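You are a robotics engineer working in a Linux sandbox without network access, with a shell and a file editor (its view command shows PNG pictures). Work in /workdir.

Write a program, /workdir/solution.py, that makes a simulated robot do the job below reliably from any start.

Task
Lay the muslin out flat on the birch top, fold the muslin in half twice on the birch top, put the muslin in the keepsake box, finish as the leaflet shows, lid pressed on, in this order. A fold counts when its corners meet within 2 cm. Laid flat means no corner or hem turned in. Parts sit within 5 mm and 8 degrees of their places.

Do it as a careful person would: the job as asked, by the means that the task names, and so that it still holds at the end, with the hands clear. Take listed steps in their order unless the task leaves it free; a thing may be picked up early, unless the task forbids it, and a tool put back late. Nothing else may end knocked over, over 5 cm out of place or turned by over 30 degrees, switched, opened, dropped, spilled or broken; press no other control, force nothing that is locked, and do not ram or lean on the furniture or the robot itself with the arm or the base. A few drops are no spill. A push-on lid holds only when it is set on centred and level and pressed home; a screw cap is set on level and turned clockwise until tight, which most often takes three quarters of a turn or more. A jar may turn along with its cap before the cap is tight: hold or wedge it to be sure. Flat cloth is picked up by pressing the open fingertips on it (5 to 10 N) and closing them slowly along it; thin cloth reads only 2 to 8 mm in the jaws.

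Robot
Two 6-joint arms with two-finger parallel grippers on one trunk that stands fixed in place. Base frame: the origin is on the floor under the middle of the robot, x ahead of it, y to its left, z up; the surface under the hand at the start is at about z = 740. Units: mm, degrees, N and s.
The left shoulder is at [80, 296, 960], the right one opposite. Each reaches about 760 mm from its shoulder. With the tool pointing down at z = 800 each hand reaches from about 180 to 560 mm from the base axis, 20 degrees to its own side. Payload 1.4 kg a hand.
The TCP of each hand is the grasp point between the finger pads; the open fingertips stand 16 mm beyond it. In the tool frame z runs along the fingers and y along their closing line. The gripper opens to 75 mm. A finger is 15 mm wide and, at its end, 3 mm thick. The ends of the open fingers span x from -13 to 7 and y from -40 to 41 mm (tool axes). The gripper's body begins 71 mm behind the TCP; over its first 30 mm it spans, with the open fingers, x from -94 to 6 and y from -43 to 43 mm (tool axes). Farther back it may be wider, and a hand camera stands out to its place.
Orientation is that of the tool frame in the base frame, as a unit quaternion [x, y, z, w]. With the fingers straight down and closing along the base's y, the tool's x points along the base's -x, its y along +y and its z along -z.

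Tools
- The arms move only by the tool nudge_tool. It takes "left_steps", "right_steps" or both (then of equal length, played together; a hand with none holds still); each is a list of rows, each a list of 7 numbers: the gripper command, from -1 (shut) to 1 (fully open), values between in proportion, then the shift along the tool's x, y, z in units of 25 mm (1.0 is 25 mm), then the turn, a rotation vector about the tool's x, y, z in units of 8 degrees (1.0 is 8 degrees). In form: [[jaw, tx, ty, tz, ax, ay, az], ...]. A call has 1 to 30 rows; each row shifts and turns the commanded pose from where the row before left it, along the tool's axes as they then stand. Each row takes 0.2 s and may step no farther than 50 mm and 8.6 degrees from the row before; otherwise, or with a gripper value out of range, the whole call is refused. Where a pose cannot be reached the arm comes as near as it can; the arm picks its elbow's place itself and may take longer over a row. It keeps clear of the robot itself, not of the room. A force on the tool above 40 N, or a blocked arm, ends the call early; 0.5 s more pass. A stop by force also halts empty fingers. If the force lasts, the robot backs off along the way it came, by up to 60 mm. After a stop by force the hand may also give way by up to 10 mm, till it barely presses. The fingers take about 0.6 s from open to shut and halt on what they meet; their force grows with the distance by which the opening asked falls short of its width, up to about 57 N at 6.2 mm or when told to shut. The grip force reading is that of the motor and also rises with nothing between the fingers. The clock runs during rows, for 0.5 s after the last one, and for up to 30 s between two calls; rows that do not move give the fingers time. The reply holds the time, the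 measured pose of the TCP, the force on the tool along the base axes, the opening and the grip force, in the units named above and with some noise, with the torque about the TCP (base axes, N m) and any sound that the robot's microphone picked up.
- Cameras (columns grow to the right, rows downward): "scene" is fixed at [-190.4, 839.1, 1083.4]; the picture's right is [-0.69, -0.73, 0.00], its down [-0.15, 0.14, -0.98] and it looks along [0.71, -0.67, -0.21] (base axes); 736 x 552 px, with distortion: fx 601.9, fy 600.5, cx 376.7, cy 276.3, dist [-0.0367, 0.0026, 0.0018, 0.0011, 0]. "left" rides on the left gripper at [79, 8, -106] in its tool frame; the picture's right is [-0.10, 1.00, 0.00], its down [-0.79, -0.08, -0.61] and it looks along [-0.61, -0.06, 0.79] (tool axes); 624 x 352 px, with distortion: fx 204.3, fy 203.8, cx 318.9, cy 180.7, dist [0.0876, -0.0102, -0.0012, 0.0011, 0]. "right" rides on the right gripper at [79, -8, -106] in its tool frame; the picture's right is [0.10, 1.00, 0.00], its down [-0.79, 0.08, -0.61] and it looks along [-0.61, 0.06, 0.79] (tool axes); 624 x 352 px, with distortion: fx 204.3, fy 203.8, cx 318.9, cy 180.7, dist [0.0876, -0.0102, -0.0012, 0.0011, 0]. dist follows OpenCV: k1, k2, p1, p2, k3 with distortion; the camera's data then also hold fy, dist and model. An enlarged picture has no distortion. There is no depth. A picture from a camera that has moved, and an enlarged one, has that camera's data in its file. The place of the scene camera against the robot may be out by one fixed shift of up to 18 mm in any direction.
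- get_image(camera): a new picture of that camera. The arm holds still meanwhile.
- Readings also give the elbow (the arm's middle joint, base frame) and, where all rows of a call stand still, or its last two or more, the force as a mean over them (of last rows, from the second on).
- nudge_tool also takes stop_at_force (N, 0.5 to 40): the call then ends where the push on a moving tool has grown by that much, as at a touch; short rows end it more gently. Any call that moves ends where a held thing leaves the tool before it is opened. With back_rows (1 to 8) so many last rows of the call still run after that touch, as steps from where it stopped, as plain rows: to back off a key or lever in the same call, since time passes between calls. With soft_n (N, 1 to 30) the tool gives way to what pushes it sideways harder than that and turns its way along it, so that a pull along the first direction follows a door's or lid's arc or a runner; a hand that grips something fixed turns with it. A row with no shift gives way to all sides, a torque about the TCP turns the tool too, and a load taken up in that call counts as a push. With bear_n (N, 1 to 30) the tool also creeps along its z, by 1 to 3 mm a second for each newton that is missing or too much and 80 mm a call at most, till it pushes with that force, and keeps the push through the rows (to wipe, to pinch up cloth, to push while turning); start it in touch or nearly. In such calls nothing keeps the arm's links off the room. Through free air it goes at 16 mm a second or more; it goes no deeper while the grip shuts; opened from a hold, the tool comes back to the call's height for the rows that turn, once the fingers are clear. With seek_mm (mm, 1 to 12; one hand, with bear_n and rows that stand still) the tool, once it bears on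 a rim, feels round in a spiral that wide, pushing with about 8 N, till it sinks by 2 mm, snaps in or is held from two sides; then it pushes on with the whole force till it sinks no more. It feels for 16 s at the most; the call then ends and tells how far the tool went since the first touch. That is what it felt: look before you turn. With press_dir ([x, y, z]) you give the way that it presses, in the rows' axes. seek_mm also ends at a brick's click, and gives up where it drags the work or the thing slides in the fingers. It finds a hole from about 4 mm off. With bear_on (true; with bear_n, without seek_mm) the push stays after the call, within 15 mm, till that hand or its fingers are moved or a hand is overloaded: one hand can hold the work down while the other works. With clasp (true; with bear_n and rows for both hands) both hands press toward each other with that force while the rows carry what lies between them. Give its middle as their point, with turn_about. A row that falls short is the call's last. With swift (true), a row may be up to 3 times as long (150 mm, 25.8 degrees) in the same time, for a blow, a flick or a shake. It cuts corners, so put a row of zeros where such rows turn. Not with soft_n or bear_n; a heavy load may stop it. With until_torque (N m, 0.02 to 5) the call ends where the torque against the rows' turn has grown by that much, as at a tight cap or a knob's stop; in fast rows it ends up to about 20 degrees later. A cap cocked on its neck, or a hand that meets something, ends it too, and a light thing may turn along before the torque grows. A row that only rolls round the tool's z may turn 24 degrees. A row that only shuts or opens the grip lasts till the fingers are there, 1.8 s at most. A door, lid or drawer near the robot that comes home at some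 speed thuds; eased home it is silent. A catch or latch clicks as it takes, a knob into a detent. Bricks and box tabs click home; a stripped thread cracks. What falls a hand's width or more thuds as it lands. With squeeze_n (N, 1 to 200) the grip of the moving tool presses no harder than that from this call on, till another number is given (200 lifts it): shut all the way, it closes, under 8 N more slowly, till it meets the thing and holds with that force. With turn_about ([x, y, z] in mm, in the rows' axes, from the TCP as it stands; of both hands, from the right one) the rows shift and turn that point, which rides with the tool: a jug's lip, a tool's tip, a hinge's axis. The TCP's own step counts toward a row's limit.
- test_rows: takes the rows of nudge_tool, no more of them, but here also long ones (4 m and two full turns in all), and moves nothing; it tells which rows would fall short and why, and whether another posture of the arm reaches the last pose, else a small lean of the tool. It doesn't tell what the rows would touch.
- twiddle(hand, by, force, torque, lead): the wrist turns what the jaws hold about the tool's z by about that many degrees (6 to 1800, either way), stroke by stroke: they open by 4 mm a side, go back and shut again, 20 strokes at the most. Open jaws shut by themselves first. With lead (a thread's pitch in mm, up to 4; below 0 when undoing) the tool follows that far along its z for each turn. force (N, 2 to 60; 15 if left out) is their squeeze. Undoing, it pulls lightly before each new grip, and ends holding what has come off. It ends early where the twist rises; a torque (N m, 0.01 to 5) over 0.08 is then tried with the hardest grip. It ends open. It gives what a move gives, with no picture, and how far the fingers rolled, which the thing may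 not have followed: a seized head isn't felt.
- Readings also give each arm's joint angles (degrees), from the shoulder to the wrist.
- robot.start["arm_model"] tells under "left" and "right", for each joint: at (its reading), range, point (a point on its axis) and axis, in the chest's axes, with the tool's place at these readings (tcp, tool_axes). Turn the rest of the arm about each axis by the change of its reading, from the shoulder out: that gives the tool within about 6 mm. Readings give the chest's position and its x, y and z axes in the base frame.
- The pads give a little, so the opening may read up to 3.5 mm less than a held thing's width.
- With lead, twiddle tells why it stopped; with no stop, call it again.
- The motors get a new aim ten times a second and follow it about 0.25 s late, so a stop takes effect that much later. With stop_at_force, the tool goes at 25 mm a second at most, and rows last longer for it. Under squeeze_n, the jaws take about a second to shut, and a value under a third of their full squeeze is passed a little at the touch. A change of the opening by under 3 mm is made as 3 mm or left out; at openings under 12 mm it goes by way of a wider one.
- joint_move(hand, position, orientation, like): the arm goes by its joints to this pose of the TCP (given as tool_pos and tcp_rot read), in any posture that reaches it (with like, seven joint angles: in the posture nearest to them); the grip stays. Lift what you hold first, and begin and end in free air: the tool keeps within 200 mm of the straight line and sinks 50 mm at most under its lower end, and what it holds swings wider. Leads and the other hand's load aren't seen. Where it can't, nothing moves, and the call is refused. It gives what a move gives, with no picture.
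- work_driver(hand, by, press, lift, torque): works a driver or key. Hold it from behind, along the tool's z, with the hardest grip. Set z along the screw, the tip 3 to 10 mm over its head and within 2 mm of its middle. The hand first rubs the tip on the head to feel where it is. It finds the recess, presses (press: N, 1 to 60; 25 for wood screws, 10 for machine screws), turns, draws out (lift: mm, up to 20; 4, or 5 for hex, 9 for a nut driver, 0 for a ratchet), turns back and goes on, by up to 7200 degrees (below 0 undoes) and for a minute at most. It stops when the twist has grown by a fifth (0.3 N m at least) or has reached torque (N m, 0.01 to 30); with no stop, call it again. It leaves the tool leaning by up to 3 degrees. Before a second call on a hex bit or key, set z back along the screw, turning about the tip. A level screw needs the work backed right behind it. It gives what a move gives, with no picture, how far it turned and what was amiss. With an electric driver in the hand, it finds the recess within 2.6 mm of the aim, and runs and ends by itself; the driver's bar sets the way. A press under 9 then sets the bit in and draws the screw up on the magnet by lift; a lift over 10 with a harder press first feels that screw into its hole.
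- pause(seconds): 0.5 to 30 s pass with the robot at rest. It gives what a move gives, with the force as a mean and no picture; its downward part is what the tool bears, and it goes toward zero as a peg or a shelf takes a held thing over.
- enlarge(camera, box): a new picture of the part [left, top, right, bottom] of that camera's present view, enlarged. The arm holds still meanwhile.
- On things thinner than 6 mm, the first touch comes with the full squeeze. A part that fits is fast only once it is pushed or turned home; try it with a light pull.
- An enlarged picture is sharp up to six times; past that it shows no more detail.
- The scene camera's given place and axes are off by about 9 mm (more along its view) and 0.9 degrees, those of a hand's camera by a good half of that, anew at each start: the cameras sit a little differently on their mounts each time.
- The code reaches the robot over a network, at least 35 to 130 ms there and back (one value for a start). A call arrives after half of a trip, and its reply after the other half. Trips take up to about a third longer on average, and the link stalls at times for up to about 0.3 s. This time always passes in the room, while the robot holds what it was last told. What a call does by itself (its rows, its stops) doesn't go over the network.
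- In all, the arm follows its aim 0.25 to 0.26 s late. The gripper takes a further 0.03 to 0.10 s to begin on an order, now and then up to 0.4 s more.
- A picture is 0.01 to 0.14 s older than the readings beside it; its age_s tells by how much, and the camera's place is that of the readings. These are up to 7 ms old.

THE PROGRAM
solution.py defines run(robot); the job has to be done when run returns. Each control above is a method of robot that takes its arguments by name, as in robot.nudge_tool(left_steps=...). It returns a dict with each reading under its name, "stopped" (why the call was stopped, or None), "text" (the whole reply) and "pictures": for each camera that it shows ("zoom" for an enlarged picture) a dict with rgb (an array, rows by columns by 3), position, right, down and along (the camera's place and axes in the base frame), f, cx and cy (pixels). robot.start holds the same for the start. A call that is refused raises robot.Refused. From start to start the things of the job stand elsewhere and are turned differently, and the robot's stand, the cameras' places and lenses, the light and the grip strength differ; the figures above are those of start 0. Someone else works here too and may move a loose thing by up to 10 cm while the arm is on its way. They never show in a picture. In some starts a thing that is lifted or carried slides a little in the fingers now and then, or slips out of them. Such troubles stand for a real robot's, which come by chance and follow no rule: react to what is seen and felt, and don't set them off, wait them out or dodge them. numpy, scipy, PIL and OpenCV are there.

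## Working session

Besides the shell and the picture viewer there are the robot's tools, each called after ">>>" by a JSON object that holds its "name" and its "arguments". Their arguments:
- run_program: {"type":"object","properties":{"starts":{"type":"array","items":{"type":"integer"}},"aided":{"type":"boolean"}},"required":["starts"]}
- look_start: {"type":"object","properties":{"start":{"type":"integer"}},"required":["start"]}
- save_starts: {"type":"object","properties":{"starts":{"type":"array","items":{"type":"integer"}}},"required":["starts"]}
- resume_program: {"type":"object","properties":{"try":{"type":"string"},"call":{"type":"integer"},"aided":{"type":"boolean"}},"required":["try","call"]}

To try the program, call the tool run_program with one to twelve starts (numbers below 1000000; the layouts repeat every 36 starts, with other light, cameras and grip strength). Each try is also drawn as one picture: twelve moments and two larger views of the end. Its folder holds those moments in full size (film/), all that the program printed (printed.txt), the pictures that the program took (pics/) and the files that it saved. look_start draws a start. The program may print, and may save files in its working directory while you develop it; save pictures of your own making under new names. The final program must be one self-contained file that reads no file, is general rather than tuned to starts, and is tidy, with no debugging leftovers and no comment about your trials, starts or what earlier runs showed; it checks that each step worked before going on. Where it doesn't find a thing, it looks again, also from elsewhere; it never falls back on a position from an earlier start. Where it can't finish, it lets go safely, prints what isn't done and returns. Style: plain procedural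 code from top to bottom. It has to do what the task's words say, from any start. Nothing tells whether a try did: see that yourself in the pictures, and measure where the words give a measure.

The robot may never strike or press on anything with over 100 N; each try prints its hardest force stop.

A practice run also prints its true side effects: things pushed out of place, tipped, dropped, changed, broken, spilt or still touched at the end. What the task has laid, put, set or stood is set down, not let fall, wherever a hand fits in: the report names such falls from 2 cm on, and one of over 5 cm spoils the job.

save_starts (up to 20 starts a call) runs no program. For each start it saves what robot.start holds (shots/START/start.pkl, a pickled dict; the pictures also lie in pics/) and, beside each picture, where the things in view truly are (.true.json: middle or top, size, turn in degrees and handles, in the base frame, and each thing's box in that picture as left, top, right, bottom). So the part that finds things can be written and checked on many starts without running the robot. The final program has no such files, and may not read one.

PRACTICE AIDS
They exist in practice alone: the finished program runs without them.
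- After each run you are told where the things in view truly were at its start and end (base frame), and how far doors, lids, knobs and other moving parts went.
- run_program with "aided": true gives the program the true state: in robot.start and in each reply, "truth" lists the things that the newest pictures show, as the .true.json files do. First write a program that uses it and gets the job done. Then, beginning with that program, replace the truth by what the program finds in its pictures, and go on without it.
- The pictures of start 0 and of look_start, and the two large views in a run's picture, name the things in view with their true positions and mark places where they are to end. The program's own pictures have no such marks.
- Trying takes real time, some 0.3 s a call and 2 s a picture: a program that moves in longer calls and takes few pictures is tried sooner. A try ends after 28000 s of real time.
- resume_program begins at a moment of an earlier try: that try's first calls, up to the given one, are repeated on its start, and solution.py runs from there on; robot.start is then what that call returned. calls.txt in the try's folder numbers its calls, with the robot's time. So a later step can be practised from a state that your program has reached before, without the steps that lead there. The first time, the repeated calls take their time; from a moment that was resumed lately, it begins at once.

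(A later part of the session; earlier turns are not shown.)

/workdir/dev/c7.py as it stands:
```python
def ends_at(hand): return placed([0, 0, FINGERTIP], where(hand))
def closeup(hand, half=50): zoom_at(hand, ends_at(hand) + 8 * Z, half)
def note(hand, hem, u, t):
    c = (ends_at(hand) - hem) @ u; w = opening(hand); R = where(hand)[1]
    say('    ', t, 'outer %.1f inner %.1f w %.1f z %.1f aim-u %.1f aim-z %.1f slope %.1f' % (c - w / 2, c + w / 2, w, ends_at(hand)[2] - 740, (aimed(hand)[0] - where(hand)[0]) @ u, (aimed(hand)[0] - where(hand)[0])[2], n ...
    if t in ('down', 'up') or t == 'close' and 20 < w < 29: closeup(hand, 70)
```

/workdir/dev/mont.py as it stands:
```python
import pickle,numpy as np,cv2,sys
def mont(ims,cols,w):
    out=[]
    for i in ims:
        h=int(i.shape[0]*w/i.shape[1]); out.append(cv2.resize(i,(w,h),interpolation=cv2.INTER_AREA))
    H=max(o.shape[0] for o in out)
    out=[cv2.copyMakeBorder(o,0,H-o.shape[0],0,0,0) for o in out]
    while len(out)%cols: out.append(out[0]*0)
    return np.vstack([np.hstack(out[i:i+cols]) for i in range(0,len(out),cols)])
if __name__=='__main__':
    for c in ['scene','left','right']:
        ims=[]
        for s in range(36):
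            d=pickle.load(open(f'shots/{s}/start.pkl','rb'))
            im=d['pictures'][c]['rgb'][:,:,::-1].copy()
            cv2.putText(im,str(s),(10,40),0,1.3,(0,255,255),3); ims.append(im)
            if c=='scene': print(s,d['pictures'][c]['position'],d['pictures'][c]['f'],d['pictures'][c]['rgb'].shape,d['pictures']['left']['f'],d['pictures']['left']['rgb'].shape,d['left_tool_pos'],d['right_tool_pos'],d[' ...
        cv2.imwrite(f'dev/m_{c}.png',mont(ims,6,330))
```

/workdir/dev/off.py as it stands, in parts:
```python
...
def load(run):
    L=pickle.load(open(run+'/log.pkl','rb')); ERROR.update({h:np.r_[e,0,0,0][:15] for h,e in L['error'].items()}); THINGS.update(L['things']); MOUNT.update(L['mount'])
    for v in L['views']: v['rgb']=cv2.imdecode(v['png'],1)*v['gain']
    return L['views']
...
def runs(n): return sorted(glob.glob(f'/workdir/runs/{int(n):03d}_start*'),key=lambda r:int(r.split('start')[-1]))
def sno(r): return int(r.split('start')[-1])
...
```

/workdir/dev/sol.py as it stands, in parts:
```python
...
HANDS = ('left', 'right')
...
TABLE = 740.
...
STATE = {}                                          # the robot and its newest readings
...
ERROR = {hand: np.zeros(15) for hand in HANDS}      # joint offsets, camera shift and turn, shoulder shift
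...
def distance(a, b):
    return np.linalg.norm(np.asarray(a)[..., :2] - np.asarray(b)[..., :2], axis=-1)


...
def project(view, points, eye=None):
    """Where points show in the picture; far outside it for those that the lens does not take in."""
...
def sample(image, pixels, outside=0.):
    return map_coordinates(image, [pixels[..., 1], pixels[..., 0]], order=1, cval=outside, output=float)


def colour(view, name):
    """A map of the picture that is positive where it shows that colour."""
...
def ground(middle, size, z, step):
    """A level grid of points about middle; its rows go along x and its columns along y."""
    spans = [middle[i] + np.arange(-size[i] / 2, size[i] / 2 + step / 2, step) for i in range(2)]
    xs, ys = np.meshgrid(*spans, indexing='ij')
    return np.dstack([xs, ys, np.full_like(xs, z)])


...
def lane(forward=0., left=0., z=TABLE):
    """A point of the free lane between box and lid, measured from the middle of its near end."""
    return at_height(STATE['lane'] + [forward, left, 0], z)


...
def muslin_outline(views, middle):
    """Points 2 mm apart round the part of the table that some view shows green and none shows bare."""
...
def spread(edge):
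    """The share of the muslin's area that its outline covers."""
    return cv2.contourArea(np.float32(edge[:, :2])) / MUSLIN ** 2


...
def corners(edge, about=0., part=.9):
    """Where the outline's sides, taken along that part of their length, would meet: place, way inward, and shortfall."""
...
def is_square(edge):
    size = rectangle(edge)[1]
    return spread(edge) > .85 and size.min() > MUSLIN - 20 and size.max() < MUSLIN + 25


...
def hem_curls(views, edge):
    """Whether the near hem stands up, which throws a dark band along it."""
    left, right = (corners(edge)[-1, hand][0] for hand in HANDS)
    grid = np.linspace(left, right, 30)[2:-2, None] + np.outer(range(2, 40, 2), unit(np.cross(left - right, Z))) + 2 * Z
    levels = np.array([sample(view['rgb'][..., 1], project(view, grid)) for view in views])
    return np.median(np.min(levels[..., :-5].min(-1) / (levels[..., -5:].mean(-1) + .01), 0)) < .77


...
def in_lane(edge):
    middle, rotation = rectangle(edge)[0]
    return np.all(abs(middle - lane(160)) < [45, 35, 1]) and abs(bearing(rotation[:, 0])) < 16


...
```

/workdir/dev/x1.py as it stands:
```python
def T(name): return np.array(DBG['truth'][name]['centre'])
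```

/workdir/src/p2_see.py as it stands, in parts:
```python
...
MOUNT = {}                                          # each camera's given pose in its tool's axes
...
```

```bash
cd /workdir/dev && cat t86.py | head -30; cat > u1.py <<'E'
from off import *
rows=[]
for run in (125,126,127):
  for r in runs(run):
    V=load(r); L=pickle.load(open(r+'/log.pkl','rb')); STATE.update(L['state']); O=[v for v in V if 'see_muslin' in v['tag']]
    for k in range(len(O)//2):
        views=O[2*k:2*k+2]; m=views[1]['truth']['muslin']; e=muslin_outline(views,lane(120))
        if e is None or m['lies_open']<.4: continue
        rows.append(dict(tag=f'{run}.{sno(r)}.{k}',e=e,C=np.array(m['own_corners'],float),open=m['lies_open'],top=m['top_z'],lane=STATE['lane'].copy(),error={h:ERROR[h].copy() for h in HANDS},t=views[0]['t'],
           views=[{k:w for k,w in v.items() if k not in ('rgb','truth','things')} for v in views]))
pickle.dump(rows,open('u1.pkl','wb')); print(len(rows))
E
time python3 u1.py
```

```text
from off import *
def corners2(edge, about=0., lo=28, hi=95):
    pose, size = rectangle(edge, about)
    local, found = ((edge - pose[0]) @ pose[1])[:, :2], {}
    for end in (-1, 1):
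        for hand in HANDS:
            depth = size / 2 - local * [end, SIDE[hand]]
            sides = []
            for axis in (0, 1):
                points = local[(depth[:, axis] < 60) & (depth[:, 1 - axis] > lo) & (depth[:, 1 - axis] < hi)& (depth[:, axis]<depth[:,1-axis]+10)]
                line = cv2.fitLine(np.float32(points), cv2.DIST_L1, 0, .01, .01).ravel()
                sides.append(np.cross([*line[2:], 1], [*(line[2:] + line[:2]), 1]))
            meeting = np.cross(*sides)
            point, inward = placed([*meeting[:2] / meeting[2], 0], pose), -unit(pose[1] @ [end, SIDE[hand], 0])
            found[end, hand] = point, inward, np.min((edge - point) @ inward)
    return found
if __name__=='__main__':
  rows=[]
  for n in (124,125,126):
    for r in runs(n):
      V=load(r); O=[v for v in V if 'see_muslin' in v['tag']]
      STATE.update(pickle.load(open(r+'/log.pkl','rb'))['state'])
      for k in range(len(O)//2):
        views=O[2*k:2*k+2]; m=views[1]['truth']['muslin']; C=np.array(m['own_corners'],float)
        if m['lies_open']<.78: continue
        e=muslin_outline(views,lane(120))
        if e is None: continue
        rows.append(dict(tag=f'{n}.{sno(r)}.{k}',e=e,C=C,open=m['lies_open'],top=m['top_z'],views=[{k:w for k,w in v.items() if k not in('truth','things','rgb')} for v in views],lane=STATE['lane']))
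  pickle.dump(rows,open('t86.pkl','wb')); print(len(rows))bash: 21589 Killed                     python3 u1.py

real	1m12.778s
user	0m36.675s
sys	0m17.052s
```

```bash
cd /workdir/dev && python3 - <<'E'
s=open('u1.py').read()
s=s.replace("V=load(r); L=pickle.load(open(r+'/log.pkl','rb')); STATE.update(L['state']); O=[v for v in V if 'see_muslin' in v['tag']]",
"L=pickle.load(open(r+'/log.pkl','rb')); ERROR.update(L['error']); MOUNT.update(L['mount']); STATE.update(L['state']); O=[v for v in L['views'] if 'see_muslin' in v['tag']]")
s=s.replace("views=O[2*k:2*k+2]; m=","views=[dict(v,rgb=cv2.imdecode(v['png'],1)*v['gain']) for v in O[2*k:2*k+2]]; m=")
s=s.replace("views=[{k:w for k,w in v.items() if k not in ('rgb','truth','things')} for v in views]","views=[{k:v[k] for k in v if k in KEYS} for v in views]")
s=s.replace("rows=[]","rows=[]; KEYS=None",1).replace("    for k in range(len(O)//2):","    KEYS=[k for k in O[0] if k not in ('rgb','truth','things') and not isinstance(O[0][k],dict)]\n    for k in range(len(O)//2):")
open('u1.py','w').write(s)
E
grep -n "def colour" -A16 ../src/p2_see.py; time python3 u1.py; ls -la u1.pkl; free -m
```

```text
53:def colour(view, name):
54-    """A map of the picture that is positive where it shows that colour."""
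55-    if name not in view:
56-        r, g, b = np.moveaxis(cv2.GaussianBlur(view['rgb'], (0, 0), .7) + .03, -1, 0)
57-        red, blue = np.log(r / g), np.log(b / g)
58-        view[name] = {
59-            'dark': lambda: .36 - np.maximum(np.maximum(r, g), b),
60-            'blue': lambda: np.minimum(blue - red - .12, blue + .02),
61-            'green': lambda: np.minimum(-red - .04, .04 - blue),
62-            'red': lambda: red - blue / 2 - .62,
63-            'pink': lambda: np.minimum(red - .28, blue + .08),
64-            'wood': lambda: np.minimum(np.minimum(red - .03, .4 - red), -blue - .14),
65-            'white': lambda: .16 - np.hypot(red - .01, blue + .05),
66-            'grey': lambda: .2 - np.hypot(red + .05, blue - .02),
67-        }[name]()
68-        if name != 'dark':
69-            view[name] = np.minimum(view[name], .1 - colour(view, 'dark'))
422
-rw-r--r-- 1 agent agent 259717877 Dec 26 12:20 u1.pkl
               total        used        free      shared  buff/cache   available
Mem:            3984         516        1899          13        1799        3468
Swap:              0           0           0
real	0m27.555s
user	0m24.697s
sys	0m2.851s
```

```bash
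cd /workdir/dev && cat > u2.py <<'E'
from off import *
rows=pickle.load(open('u1.pkl','rb'))
def prep(r):
    ERROR.update(r['error']); STATE['lane']=r['lane']
    return [dict(v,rgb=cv2.imdecode(v['png'],1)*v['gain']) for v in r['views']]
def shade(view,spot):
    grid = ground(spot, (90, 90), TABLE + 2, 1.)
    pixels = project(view, grid)
    green = cv2.erode(np.uint8(sample(colour(view, 'green'), pixels) > 0), np.ones((5, 5), np.uint8)) > 0
    level, near = sample(view['rgb'][..., 1], pixels), green & (distance(grid, spot) < 30)
    return np.percentile(level[near], 3)/np.median(level[green]) if near.sum()>100 else 1
if __name__=='__main__':
  out=[]
  for r in rows:
    e=r['e']
    if not is_square(e): continue
    V=prep(r); G=corners(e); Lc=corners(e,0,.35); cs=[]
    for key,(p,inw,gap) in G.items():
        i=np.argmin(distance(r['C'],p)); d=r['C'][i]-p
        cs.append((key[0],gap,Lc[key][2],shade(V[key[1]=='left'],p+gap*inw),shade(V[key[1]!='left'],p+gap*inw),d@inw,abs(np.cross(d,inw)[2]),d[2]))
    out.append((r['tag'],r['open'],spread(e),bool(hem_curls(V,e)),bool(in_lane(e)),np.array(cs)))
  pickle.dump(out,open('u2.pkl','wb'))
E
python3 u2.py; python3 - <<'E'
import pickle,numpy as np
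O=pickle.load(open('u2.pkl','rb')); C=np.vstack([o[5] for o in O if o[1]>.93]); print(len(O),len(C))
np.set_printoptions(precision=2,suppress=True,linewidth=200)
# class: turned = diag >13 or lateral>14
for lo,hi in ((-9,6),(6,8.5),(8.5,10),(10,11.5),(11.5,13),(13,16),(16,40)):
    m=(C[:,2]>=lo)&(C[:,2]<hi)
    for name,k in (('shade',C[:,3]<.78),('plain',C[:,3]>=.78)):
        X=C[m&k]; print(lo,hi,name,len(X),'diag>13: %d'%(X[:,5]>13).sum(),'disp>19: %d'%(np.hypot(X[:,5],X[:,6])>19).sum(),'z>=8: %d'%(X[:,7]>=8).sum(), 'mean diag %.1f'%X[:,5].mean() if len(X) else '')
E
```

```text
256 716
-9 6 shade 233 diag>13: 14 disp>19: 5 z>=8: 103 mean diag 4.1
-9 6 plain 314 diag>13: 10 disp>19: 4 z>=8: 63 mean diag 1.4
6 8.5 shade 43 diag>13: 10 disp>19: 4 z>=8: 27 mean diag 9.7
6 8.5 plain 43 diag>13: 9 disp>19: 3 z>=8: 11 mean diag 8.0
8.5 10 shade 6 diag>13: 1 disp>19: 1 z>=8: 3 mean diag 11.8
8.5 10 plain 12 diag>13: 3 disp>19: 2 z>=8: 8 mean diag 10.8
10 11.5 shade 14 diag>13: 9 disp>19: 4 z>=8: 5 mean diag 16.2
10 11.5 plain 7 diag>13: 2 disp>19: 2 z>=8: 6 mean diag 13.7
11.5 13 shade 7 diag>13: 6 disp>19: 2 z>=8: 1 mean diag 16.1
11.5 13 plain 5 diag>13: 3 disp>19: 0 z>=8: 2 mean diag 15.0
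13 16 shade 20 diag>13: 19 disp>19: 8 z>=8: 10 mean diag 19.5
13 16 plain 3 diag>13: 2 disp>19: 1 z>=8: 1 mean diag 19.3
16 40 shade 6 diag>13: 3 disp>19: 1 z>=8: 6 mean diag 11.8
16 40 plain 3 diag>13: 3 disp>19: 3 z>=8: 0 mean diag 24.8
```

```bash
cd /workdir/dev && python3 - <<'E'
import pickle,numpy as np,collections
O=pickle.load(open('u2.pkl','rb')); S=collections.OrderedDict()
for o in O: S.setdefault(o[0].rsplit('.',1)[0],[]).append(o)
for s,L in S.items():
    print(s,' '.join('%s:%.0f/%.0f%s%s g%.0f,%.0f d%.0f|'%(o[0].split('.')[2],100*o[1],100*o[2],'C'*o[3],'L'*(not o[4]),o[5][:,1].max(),o[5][:,2].max(),o[5][:,5].max()) for o in L[:9]))
E
```

```text
125.0 2:92/96C g4,5 d2| 3:96/99 g8,5 d8| 4:99/100 g3,4 d3|
125.1 3:94/96 g36,6 d48| 4:95/98 g34,6 d43| 6:84/86C g28,7 d40| 7:85/88C g27,10 d29| 8:90/93C g27,12 d41| 9:92/96C g19,15 d39| 10:90/93C g19,13 d30| 12:83/86CL g14,6 d51| 13:85/87CL g17,7 d52|
125.2 2:96/98 g17,7 d22| 3:97/99 g19,9 d30| 4:97/98 g20,7 d31| 5:97/100 g18,6 d30| 6:98/101 g18,7 d31| 7:99/100 g12,6 d12| 8:99/101 g5,4 d4|
125.3 4:96/97 g10,4 d4| 5:97/98 g5,4 d3|
125.5 11:93/96C g15,9 d18| 12:95/98C g12,7 d14| 13:97/99 g8,4 d3| 14:96/98 g6,6 d3|
125.6 3:97/100 g5,6 d7| 4:97/100 g8,10 d8| 5:96/98C g5,7 d3| 6:97/100 g7,7 d5|
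125.8 2:94/96 g9,8 d4| 3:96/98 g11,8 d8| 4:96/100 g11,8 d12| 5:96/99 g9,5 d8| 6:98/100 g6,7 d3|
125.10 4:89/91C g10,6 d9| 5:92/94 g11,7 d9| 6:93/95 g13,3 d11| 7:97/99 g13,11 d14| 8:96/98C g15,15 d13| 9:98/100 g17,6 d15| 10:98/100 g19,14 d18| 11:95/97C g16,16 d16| 12:98/100 g16,7 d15|
125.15 3:86/87 g13,7 d19| 4:94/95 g19,3 d24| 5:97/99 g13,6 d16| 6:97/98 g13,6 d14| 7:95/97C g10,6 d10| 8:98/99C g8,6 d8|
125.21 12:85/87 g25,15 d24| 13:88/91C g21,11 d32| 21:97/100 g19,12 d19| 22:92/94C g23,6 d39| 23:92/94L g22,5 d29| 24:99/101 g25,15 d33| 28:97/100 g17,8 d14|
125.33 7:97/100 g9,5 d7| 8:97/99 g11,6 d10| 9:97/100 g7,8 d7| 10:97/100 g10,9 d10| 11:97/100 g6,6 d5| 12:97/100 g7,8 d6| 19:93/96C g13,6 d34| 20:95/97C g5,6 d3|
125.35 3:98/99 g12,12 d17| 4:99/100 g6,7 d2|
126.0 3:97/99 g10,8 d10| 4:98/100 g5,4 d4|
126.1 4:86/88C g16,5 d54| 5:88/90C g24,13 d45| 6:93/97 g23,6 d50| 7:96/99 g7,5 d8|
126.2 4:98/99 g4,2 d3|
126.3 2:89/91C g18,10 d23| 3:97/97 g29,7 d28| 5:97/99 g12,6 d13| 6:100/100 g14,7 d15| 8:97/100 g11,8 d10| 9:97/99 g17,13 d13| 11:95/97C g17,8 d16| 12:96/97C g18,15 d14| 14:90/93C g25,10 d22|
126.5 4:95/98 g9,6 d7| 5:96/98 g6,4 d3|
126.6 3:87/90 g10,9 d16| 4:93/96 g15,13 d17| 5:96/99 g11,11 d14| 6:96/98 g13,12 d14| 7:95/99 g7,4 d9| 8:97/100 g9,6 d6| 9:95/98C g6,5 d15| 10:98/100 g11,10 d11| 11:98/101 g11,11 d16|
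126.8 2:96/98 g8,6 d5| 3:96/98 g7,6 d3| 4:92/94 g7,5 d5| 5:93/95 g7,5 d4| 6:96/98 g10,4 d5| 8:96/98C g7,3 d4| 9:97/99 g8,8 d8| 11:96/98C g6,3 d8| 12:98/100 g7,5 d4|
126.10 5:96/97 g9,4 d11| 6:97/99 g6,4 d3| 12:96/98 g13,11 d21| 13:97/99 g14,11 d21| 15:96/99 g17,10 d27| 16:98/100 g16,12 d22| 17:96/98 g11,6 d19| 18:97/99 g8,6 d11|
126.15 2:98/100 g13,5 d11| 3:98/100 g8,8 d5| 4:98/100 g6,4 d8| 5:99/101 g8,7 d7| 6:96/99C g7,4 d8| 7:100/101 g9,7 d6| 8:97/100 g10,5 d11| 9:99/100 g7,7 d6|
126.21 2:83/85 g7,6 d36| 3:85/87 g6,6 d36| 4:98/100 g11,9 d9| 5:98/100 g13,13 d11| 6:99/101 g14,15 d16| 7:100/102 g8,8 d6|
126.33 3:84/86C g5,22 d13| 4:85/87C g4,20 d11| 5:84/87C g5,15 d8| 6:86/88C g7,11 d2| 7:89/92C g11,5 d5| 8:89/92C g10,5 d6| 9:92/93C g13,6 d9| 10:92/93C g12,7 d10| 12:92/94 g20,4 d40|
126.35 3:94/97 g8,2 d7| 4:96/99 g5,6 d3|
127.3 2:93/94 g10,9 d8| 3:94/95 g9,8 d9| 4:94/95C g8,8 d12| 5:92/94C g5,4 d8| 7:91/93C g9,8 d21| 8:90/93C g10,9 d19|
127.4 3:84/87C g5,11 d43| 4:97/101 g11,8 d12| 5:97/100 g13,10 d12| 6:98/101 g8,9 d7| 7:100/101 g5,6 d7|
127.6 2:95/97 g9,10 d11| 3:98/100 g12,12 d14| 4:98/100 g9,10 d12| 5:97/99 g10,10 d10| 6:95/98 g11,10 d16| 7:97/99 g12,12 d18| 9:95/97C g11,8 d17| 10:96/100 g16,9 d19| 12:95/98C g9,6 d18|
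127.7 2:96/98 g8,6 d6| 3:97/99 g6,3 d4|
127.9 2:97/99 g6,4 d5| 3:97/99 g9,8 d6|
127.11 1:83/86 g14,7 d33| 2:87/90 g21,9 d35| 4:97/99 g10,7 d10| 5:97/100 g7,5 d3|
127.12 2:91/93 g35,1 d72| 3:92/94 g35,5 d63| 4:93/96CL g22,5 d56| 5:95/99CL g18,9 d38| 6:98/100 g5,4 d4|
127.17 4:94/97C g7,2 d13| 5:97/100 g8,7 d9|
127.24 2:96/98 g12,7 d12| 3:99/101 g8,8 d7|
127.30 7:86/88C g12,6 d49| 8:92/95C g12,4 d14| 9:96/98 g8,3 d10| 10:97/99 g13,13 d13| 11:96/97C g9,10 d11| 12:96/97C g10,10 d10| 13:96/98 g9,2 d11| 14:97/99 g8,6 d6|
127.33 5:91/95C g16,13 d18| 6:93/96C g18,13 d20| 7:96/99 g11,18 d12| 8:97/100 g11,16 d16| 9:95/98C g12,14 d18| 10:96/99C g11,12 d15| 11:98/100 g7,9 d9| 12:98/100 g7,8 d4|
127.34 1:92/94 g15,10 d11| 2:95/96 g17,12 d11| 3:97/99 g14,8 d10| 4:98/100 g9,10 d11| 5:98/100 g7,6 d5| 6:97/99 g6,8 d4|
```

```bash
cd /workdir; wc -l src/*.py dev/e69.py dev/dbg.py dev/x0.py dev/x1.py dev/x3.py dev/c5.py dev/c6.py dev/c7.py; cat dev/mk.sh; cat dev/e69.py
```

```text
  284 src/p1_arm.py
  285 src/p2_see.py
  534 src/p3_cloth.py
  383 src/p4_parts.py
  230 src/p5_brink.py
  109 src/p6_job.py
   32 dev/e69.py
   49 dev/dbg.py
    1 dev/x0.py
    1 dev/x1.py
    9 dev/x3.py
   20 dev/c5.py
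   26 dev/c6.py
    6 dev/c7.py
 1969 total
cd /workdir; cat src/p[1-8]*.py > dev/sol.py; F=""; for n in "$@"; do F="$F dev/$n.py"; done; cat dev/sol.py dev/dbg.py dev/x0.py $F > solution.py; python3 dev/chk.py; date
DBG['extra'] = []
def true_corners(): return np.array(DBG['truth']['muslin']['own_corners'], float)
def note_uncurl(hand, spot, inward):
    C = true_corners(); i = np.argmin(distance(C, spot)); d = C[i] - ends_at(hand)
    say('   UNCURL', hand, i, 'open', opening(hand), 'ends z %.1f' % (ends_at(hand)[2] - 740), 'corner in %.0f up %.0f' % (d @ inward, d[2]))
def table_of(r):
    views, edge = r
    if is_square(edge):
        C = true_corners(); pose, size = rectangle(edge); out = []
        for (end, h), (p, _, gap) in corners(edge).items():
            i = np.argmin(distance(C, p)); out.append('%d:%d,%d,%d(%.0f)' % (i, *np.round((C[i] - p) @ pose[1] * [-end, -SIDE[h], 1]), gap))
        say('   STATE', *out)
logged('see_muslin', table_of)
for n in ('retrieve_muslin', 'drag_muslin'): logged(n)
logged('swing_packet', lambda r, *a: meet('swung'))
logged('hem_curls', lambda r, *a: say('   curls', bool(r)))
logged('stowed', lambda r: fold_error('stowed', THINGS['box'][1]))
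class Late(Exception): pass
_send = send
def send(rows, **o):
    if STATE['reply']['time_s'] > LIMIT: raise Late()
    return _send(rows, **o)
LIMIT = 900
_slide = slide_box
def slide_box(spot):
    if 'stowed' in DBG['marks']: raise Late()
    return _slide(spot)
def main(robot):

    STATE['reply'] = robot.start
    try: _run(robot)
    except Late: say('LATE')
```

```bash
cd /workdir; cat src/p1_arm.py
```

```text
"""Lay out and fold the muslin, pack the keepsake box as the leaflet shows, and press its lid on.

Lengths are in mm and angles in degrees, in the base frame. A pose is (position, rotation matrix).
"""
import cv2
import numpy as np
from scipy.ndimage import map_coordinates
from scipy.spatial.transform import Rotation
from scipy.stats import theilslopes

HANDS = ('left', 'right')
SIDE = {'left': 1, 'right': -1}
X, Y, Z = np.eye(3)
TABLE = 740.
FINGERTIP = 16.
JOINT_RANGE = np.array([[-140, 140], [-88, 118], [16, 175], [-88, 88], [-88, 88], [-118, 118.]])
HAND_HULL = np.array([[79, 0, -106], [-94, -43, -71], [-94, 43, -71], [6, -43, -71], [6, 43, -71.]])
TRUNK_FRONT, TRUNK_TOP, TRUNK_SIDE = 190., 895., 505.

STATE = {}                                          # the robot and its newest readings
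AIM = {}                                            # each hand's commanded pose, as the motors read
JAW = {}                                            # each hand's commanded opening
ERROR = {hand: np.zeros(15) for hand in HANDS}      # joint offsets, camera shift and turn, shoulder shift
THINGS = {}                                         # the pose in which each thing was last seen


# ---------------------------------------------------------------- geometry

def turn(vector):
    return cv2.Rodrigues(np.radians(np.asarray(vector, float)))[0]


def turn_vector(rotation):
    return Rotation.from_matrix(rotation).as_rotvec(degrees=True)


def unit(vector):
    return vector / np.linalg.norm(vector)


def distance(a, b):
    return np.linalg.norm(np.asarray(a)[..., :2] - np.asarray(b)[..., :2], axis=-1)


def bearing(vector):
    return np.degrees(np.arctan2(vector[1], vector[0]))


def heading(yaw):
    return turn(yaw * Z)[:, 0]


def wrap(angle, period=360):
    return (angle + period / 2) % period - period / 2


def at_height(point, z):
    return np.array([point[0], point[1], z], float)


def placed(points, pose):
    return np.asarray(points) @ pose[1].T + pose[0]


def downward(yaw=0., pitch=0., roll=0.):
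    """A tool that points down, faces along yaw, and has its fingertips swung forward by pitch."""
    return turn(yaw * Z) @ turn(-pitch * Y) @ turn(roll * X) @ np.diag([-1., 1., -1.])


# ---------------------------------------------------------------- kinematics

def shoulder(hand):
    return np.array([60., 300. * SIDE[hand], 960.])


def azimuth(hand, point):
    return bearing(np.asarray(point)[:2] - shoulder(hand)[:2])


def tool_pose(hand, q):
    rotation = turn(q[0] * Z)
    position = shoulder(hand) + rotation @ [20, 0, 0]
    for angle, link in zip(q[1:4], ([0, 0, 264.2], [-59.8, 0, 245], [0, 0, 73.8])):
        rotation = rotation @ turn(angle * Y)
        position = position + rotation @ link
    rotation = rotation @ turn(q[4] * X) @ turn(q[5] * Z)
    return position + rotation @ [44.1, 0, 166.6], rotation


def joints(hand, pose):
    """The joint angles for a pose; beyond the arm's length, those of the stretched arm."""
    position, rotation = pose
    wrist = position - rotation @ [44.1, 0, 166.6] - shoulder(hand)
    swing = bearing(wrist)
    local = turn(-swing * Z) @ rotation
    side = np.degrees(np.arcsin(-local[1, 2]))
    pitch = np.degrees(np.arctan2(local[0, 2], local[2, 2])) % 360
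    roll = bearing((turn(-side * X) @ turn(-pitch * Y) @ local)[:, 0])
    out = np.hypot(*wrist[:2]) - 20 - 73.8 * np.sin(np.radians(pitch))
    up = wrist[2] - 73.8 * np.cos(np.radians(pitch))
    bend = np.arccos(np.clip((out ** 2 + up ** 2 - 264.2 ** 2 - 252.2 ** 2) / (2 * 264.2 * 252.2), -1, 1))
    upper = np.degrees(np.arctan2(out, up) - np.arctan2(252.2 * np.sin(bend), 264.2 + 252.2 * np.cos(bend)))
    elbow = np.degrees(bend) + 13.72
    return np.array([swing, upper, elbow, pitch - upper - elbow, side, roll])


def slack(q, error):
    """How far the joints truly stand from their readings: fixed offsets and the elbow's sag."""
    return error[:6] + [0, 0, .55 * np.sin(np.radians(q[1] + q[2] - 14)), 0, 0, 0]


def true_pose(hand, q, error=None):
    error = ERROR[hand] if error is None else error
    position, rotation = tool_pose(hand, q + slack(q, error))
    return position + error[12:], rotation


def read_joints(hand, pose):
    q = joints(hand, (pose[0] - ERROR[hand][12:], pose[1]))
    return q - slack(q, ERROR[hand])


def reachable(hand, pose, margin=3.):
    q, hull = read_joints(hand, pose), placed(HAND_HULL, pose)
    return bool(np.all(q > JOINT_RANGE[:, 0] + margin) and np.all(q < JOINT_RANGE[:, 1] - margin) and q[2] > 35
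                and np.all((hull[:, 0] > TRUNK_FRONT + margin) | (hull[:, 2] > TRUNK_TOP) | (abs(hull[:, 1]) > TRUNK_SIDE)))


def leaning(hand, position, rotation):
    """That pose, leant as little as the arm needs to reach it, and drawn toward its resting pose if that is not enough."""
    for part in np.arange(0, 1, .05):
        point, axes = between((np.asarray(position, float), rotation), rest_pose(hand), part)
        for lean in sorted(range(-24, 70, 2), key=abs):
            pose = point, turn(lean * heading(azimuth(hand, point) - 90)) @ axes
            if reachable(hand, pose):
                return pose
    return rest_pose(hand)


def pitched(hand, ends, yaw, least=0):
    """The pose with the fingers' ends at that point, closing level, and pitched as little as the arm needs."""
    for pitch in range(least, 50, 2):
        rotation = downward(yaw, pitch)
        pose = ends - rotation @ [0, 0, FINGERTIP], rotation
        if reachable(hand, pose, 5) and reachable(hand, (pose[0] + 25 * Z, rotation), 2):
            return pose
    return None


def raised(hand, pose, height):
    return leaning(hand, pose[0] + height * Z, pose[1])


# ---------------------------------------------------------------- motion

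def reading(hand):
    reply = STATE['reply']
    return np.array(reply[hand + '_tool_pos'], float), Rotation.from_quat(reply[hand + '_tcp_rot']).as_matrix()


def where(hand):
    return true_pose(hand, joints(hand, reading(hand)))


def aimed(hand):
    return true_pose(hand, joints(hand, AIM[hand]))


def opening(hand):
    return STATE['reply'][hand + '_gripper_width']


def step_count(a, b, step, spin=None):
    angle = np.linalg.norm(turn_vector(a[1].T @ b[1]))
    return max(1, int(np.ceil(max(np.linalg.norm(b[0] - a[0]) / step, angle / (spin or min(7.5, step / 4 + 2))))))


def between(a, b, part):
    return a[0] + (b[0] - a[0]) * part, a[1] @ turn(turn_vector(a[1].T @ b[1]) * part)


def route(hand, a, b, step=40., count=None):
    """Poses along the straight line from a to b; by way of the joints where that is out of reach."""
    count = count or step_count(a, b, step)
    path = [between(a, b, (i + 1) / count) for i in range(count)]
    if all(reachable(hand, pose, .5) for pose in path[:-1]):
        return path
    first, last = read_joints(hand, a), read_joints(hand, b)
    while True:
        path = [true_pose(hand, first + (last - first) * (i + 1) / count) for i in range(count)]
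        if all(step_count(u, v, step) == 1 for u, v in zip([a] + path, path)):
            return path
        count += 1


def rows_for(paths, jaw):
    """The rows that take the hands along their paths; long steps are split, and AIM and JAW follow."""
    rows = {hand: [] for hand in paths}
    JAW.update({} if jaw is None else dict.fromkeys(paths, float(jaw)))
    for i in range(max(len(path) for path in paths.values())):
        legs = {hand: (AIM[hand], tool_pose(hand, read_joints(hand, path[min(i, len(path) - 1)])))
                for hand, path in paths.items()}
        count = max(step_count(*leg, 48, 8.3) for leg in legs.values())
        for hand, leg in legs.items():
            for part in np.arange(1, count + 1) / count:
                (position, rotation), AIM[hand] = AIM[hand], between(*leg, part)
                step = np.r_[rotation.T @ (AIM[hand][0] - position) / 25, turn_vector(rotation.T @ AIM[hand][1]) / 8]
                rows[hand].append([JAW[hand] / 37.5 - 1] + np.round(step, 6).tolist())
    return rows


def send(rows, **options):
    """Has the hands run their rows, and listens for the lid. False if they were stopped on the way."""
    reply = STATE['reply'] = STATE['robot'].nudge_tool(**{hand + '_steps': rows[hand] for hand in rows}, **options)
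    STATE['snapped'] = 'pop' not in reply['text'] and ('snap' in reply['text'] or STATE.get('snapped'))
    if not reply['stopped'] and 'as far as' not in reply['text']:
        return True
    for hand in rows:
        AIM[hand] = reading(hand)
        if not reply['stopped']:
            renew_aim(hand)
    return False


def play(paths, jaw=None, rest=0, **options):
    """Runs the hands along paths of true poses. False if they were stopped on the way."""
    rows = rows_for({hand: path + path[-1:] * rest for hand, path in paths.items()}, jaw)
    return all(send({hand: rows[hand][first:first + 30] for hand in rows}, **options)
               for first in range(0, max(map(len, rows.values())), 30))


def renew_aim(hand):
    """Gives the robot the hand's aim outright, after rows that it could not follow to their end."""
    try:
        STATE['reply'] = STATE['robot'].joint_move(hand=hand, position=AIM[hand][0].tolist(),
                                                   orientation=Rotation.from_matrix(AIM[hand][1]).as_quat().tolist())
    except STATE['robot'].Refused:
        pass


def move(hand, *poses, step=40., jaw=None, rest=0, **options):
    path = [aimed(hand)]
    for pose in poses:
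        path += route(hand, path[-1], pose, step)
    return play({hand: path[1:]}, jaw, rest, **options)


def shift(hand, offset, **options):
    position, rotation = aimed(hand)
    return move(hand, leaning(hand, position + offset, rotation), **options)


def move_both(poses, step=40., jaw=None, rest=0, count=None, **options):
    count = count or max(step_count(aimed(hand), pose, step) for hand, pose in poses.items())
    paths = {hand: route(hand, aimed(hand), pose, step, count) for hand, pose in poses.items()}
    return play(paths, jaw, rest, **options)


def corrected(hand, pose, gain=.85):
    """The hand's aim, moved on by what the hand still lacks of that pose."""
    (position, rotation), aim = where(hand), aimed(hand)
    return aim[0] + gain * (pose[0] - position), turn(gain * turn_vector(pose[1] @ rotation.T)) @ aim[1]


def home_in(poses, tolerance=2.5, rounds=3):
    for _ in range(rounds):
        off = {hand: pose for hand, pose in poses.items() if np.linalg.norm(pose[0] - where(hand)[0]) > tolerance}
        if not off:
            return
        move_both({hand: corrected(hand, pose) for hand, pose in off.items()}, step=15)


def grip(hands, width):
    """Sets the fingers to that opening, with the arms at rest."""
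    JAW.update(dict.fromkeys(hands, float(width)))
    send({hand: [[width / 37.5 - 1, 0, 0, 0, 0, 0, 0]] for hand in hands})


def rest_pose(hand):
    return np.array([280., 300. * SIDE[hand], 980.]), downward()


def park(hand, **options):
    move(hand, leaning(hand, *rest_pose(hand)), **options)
```

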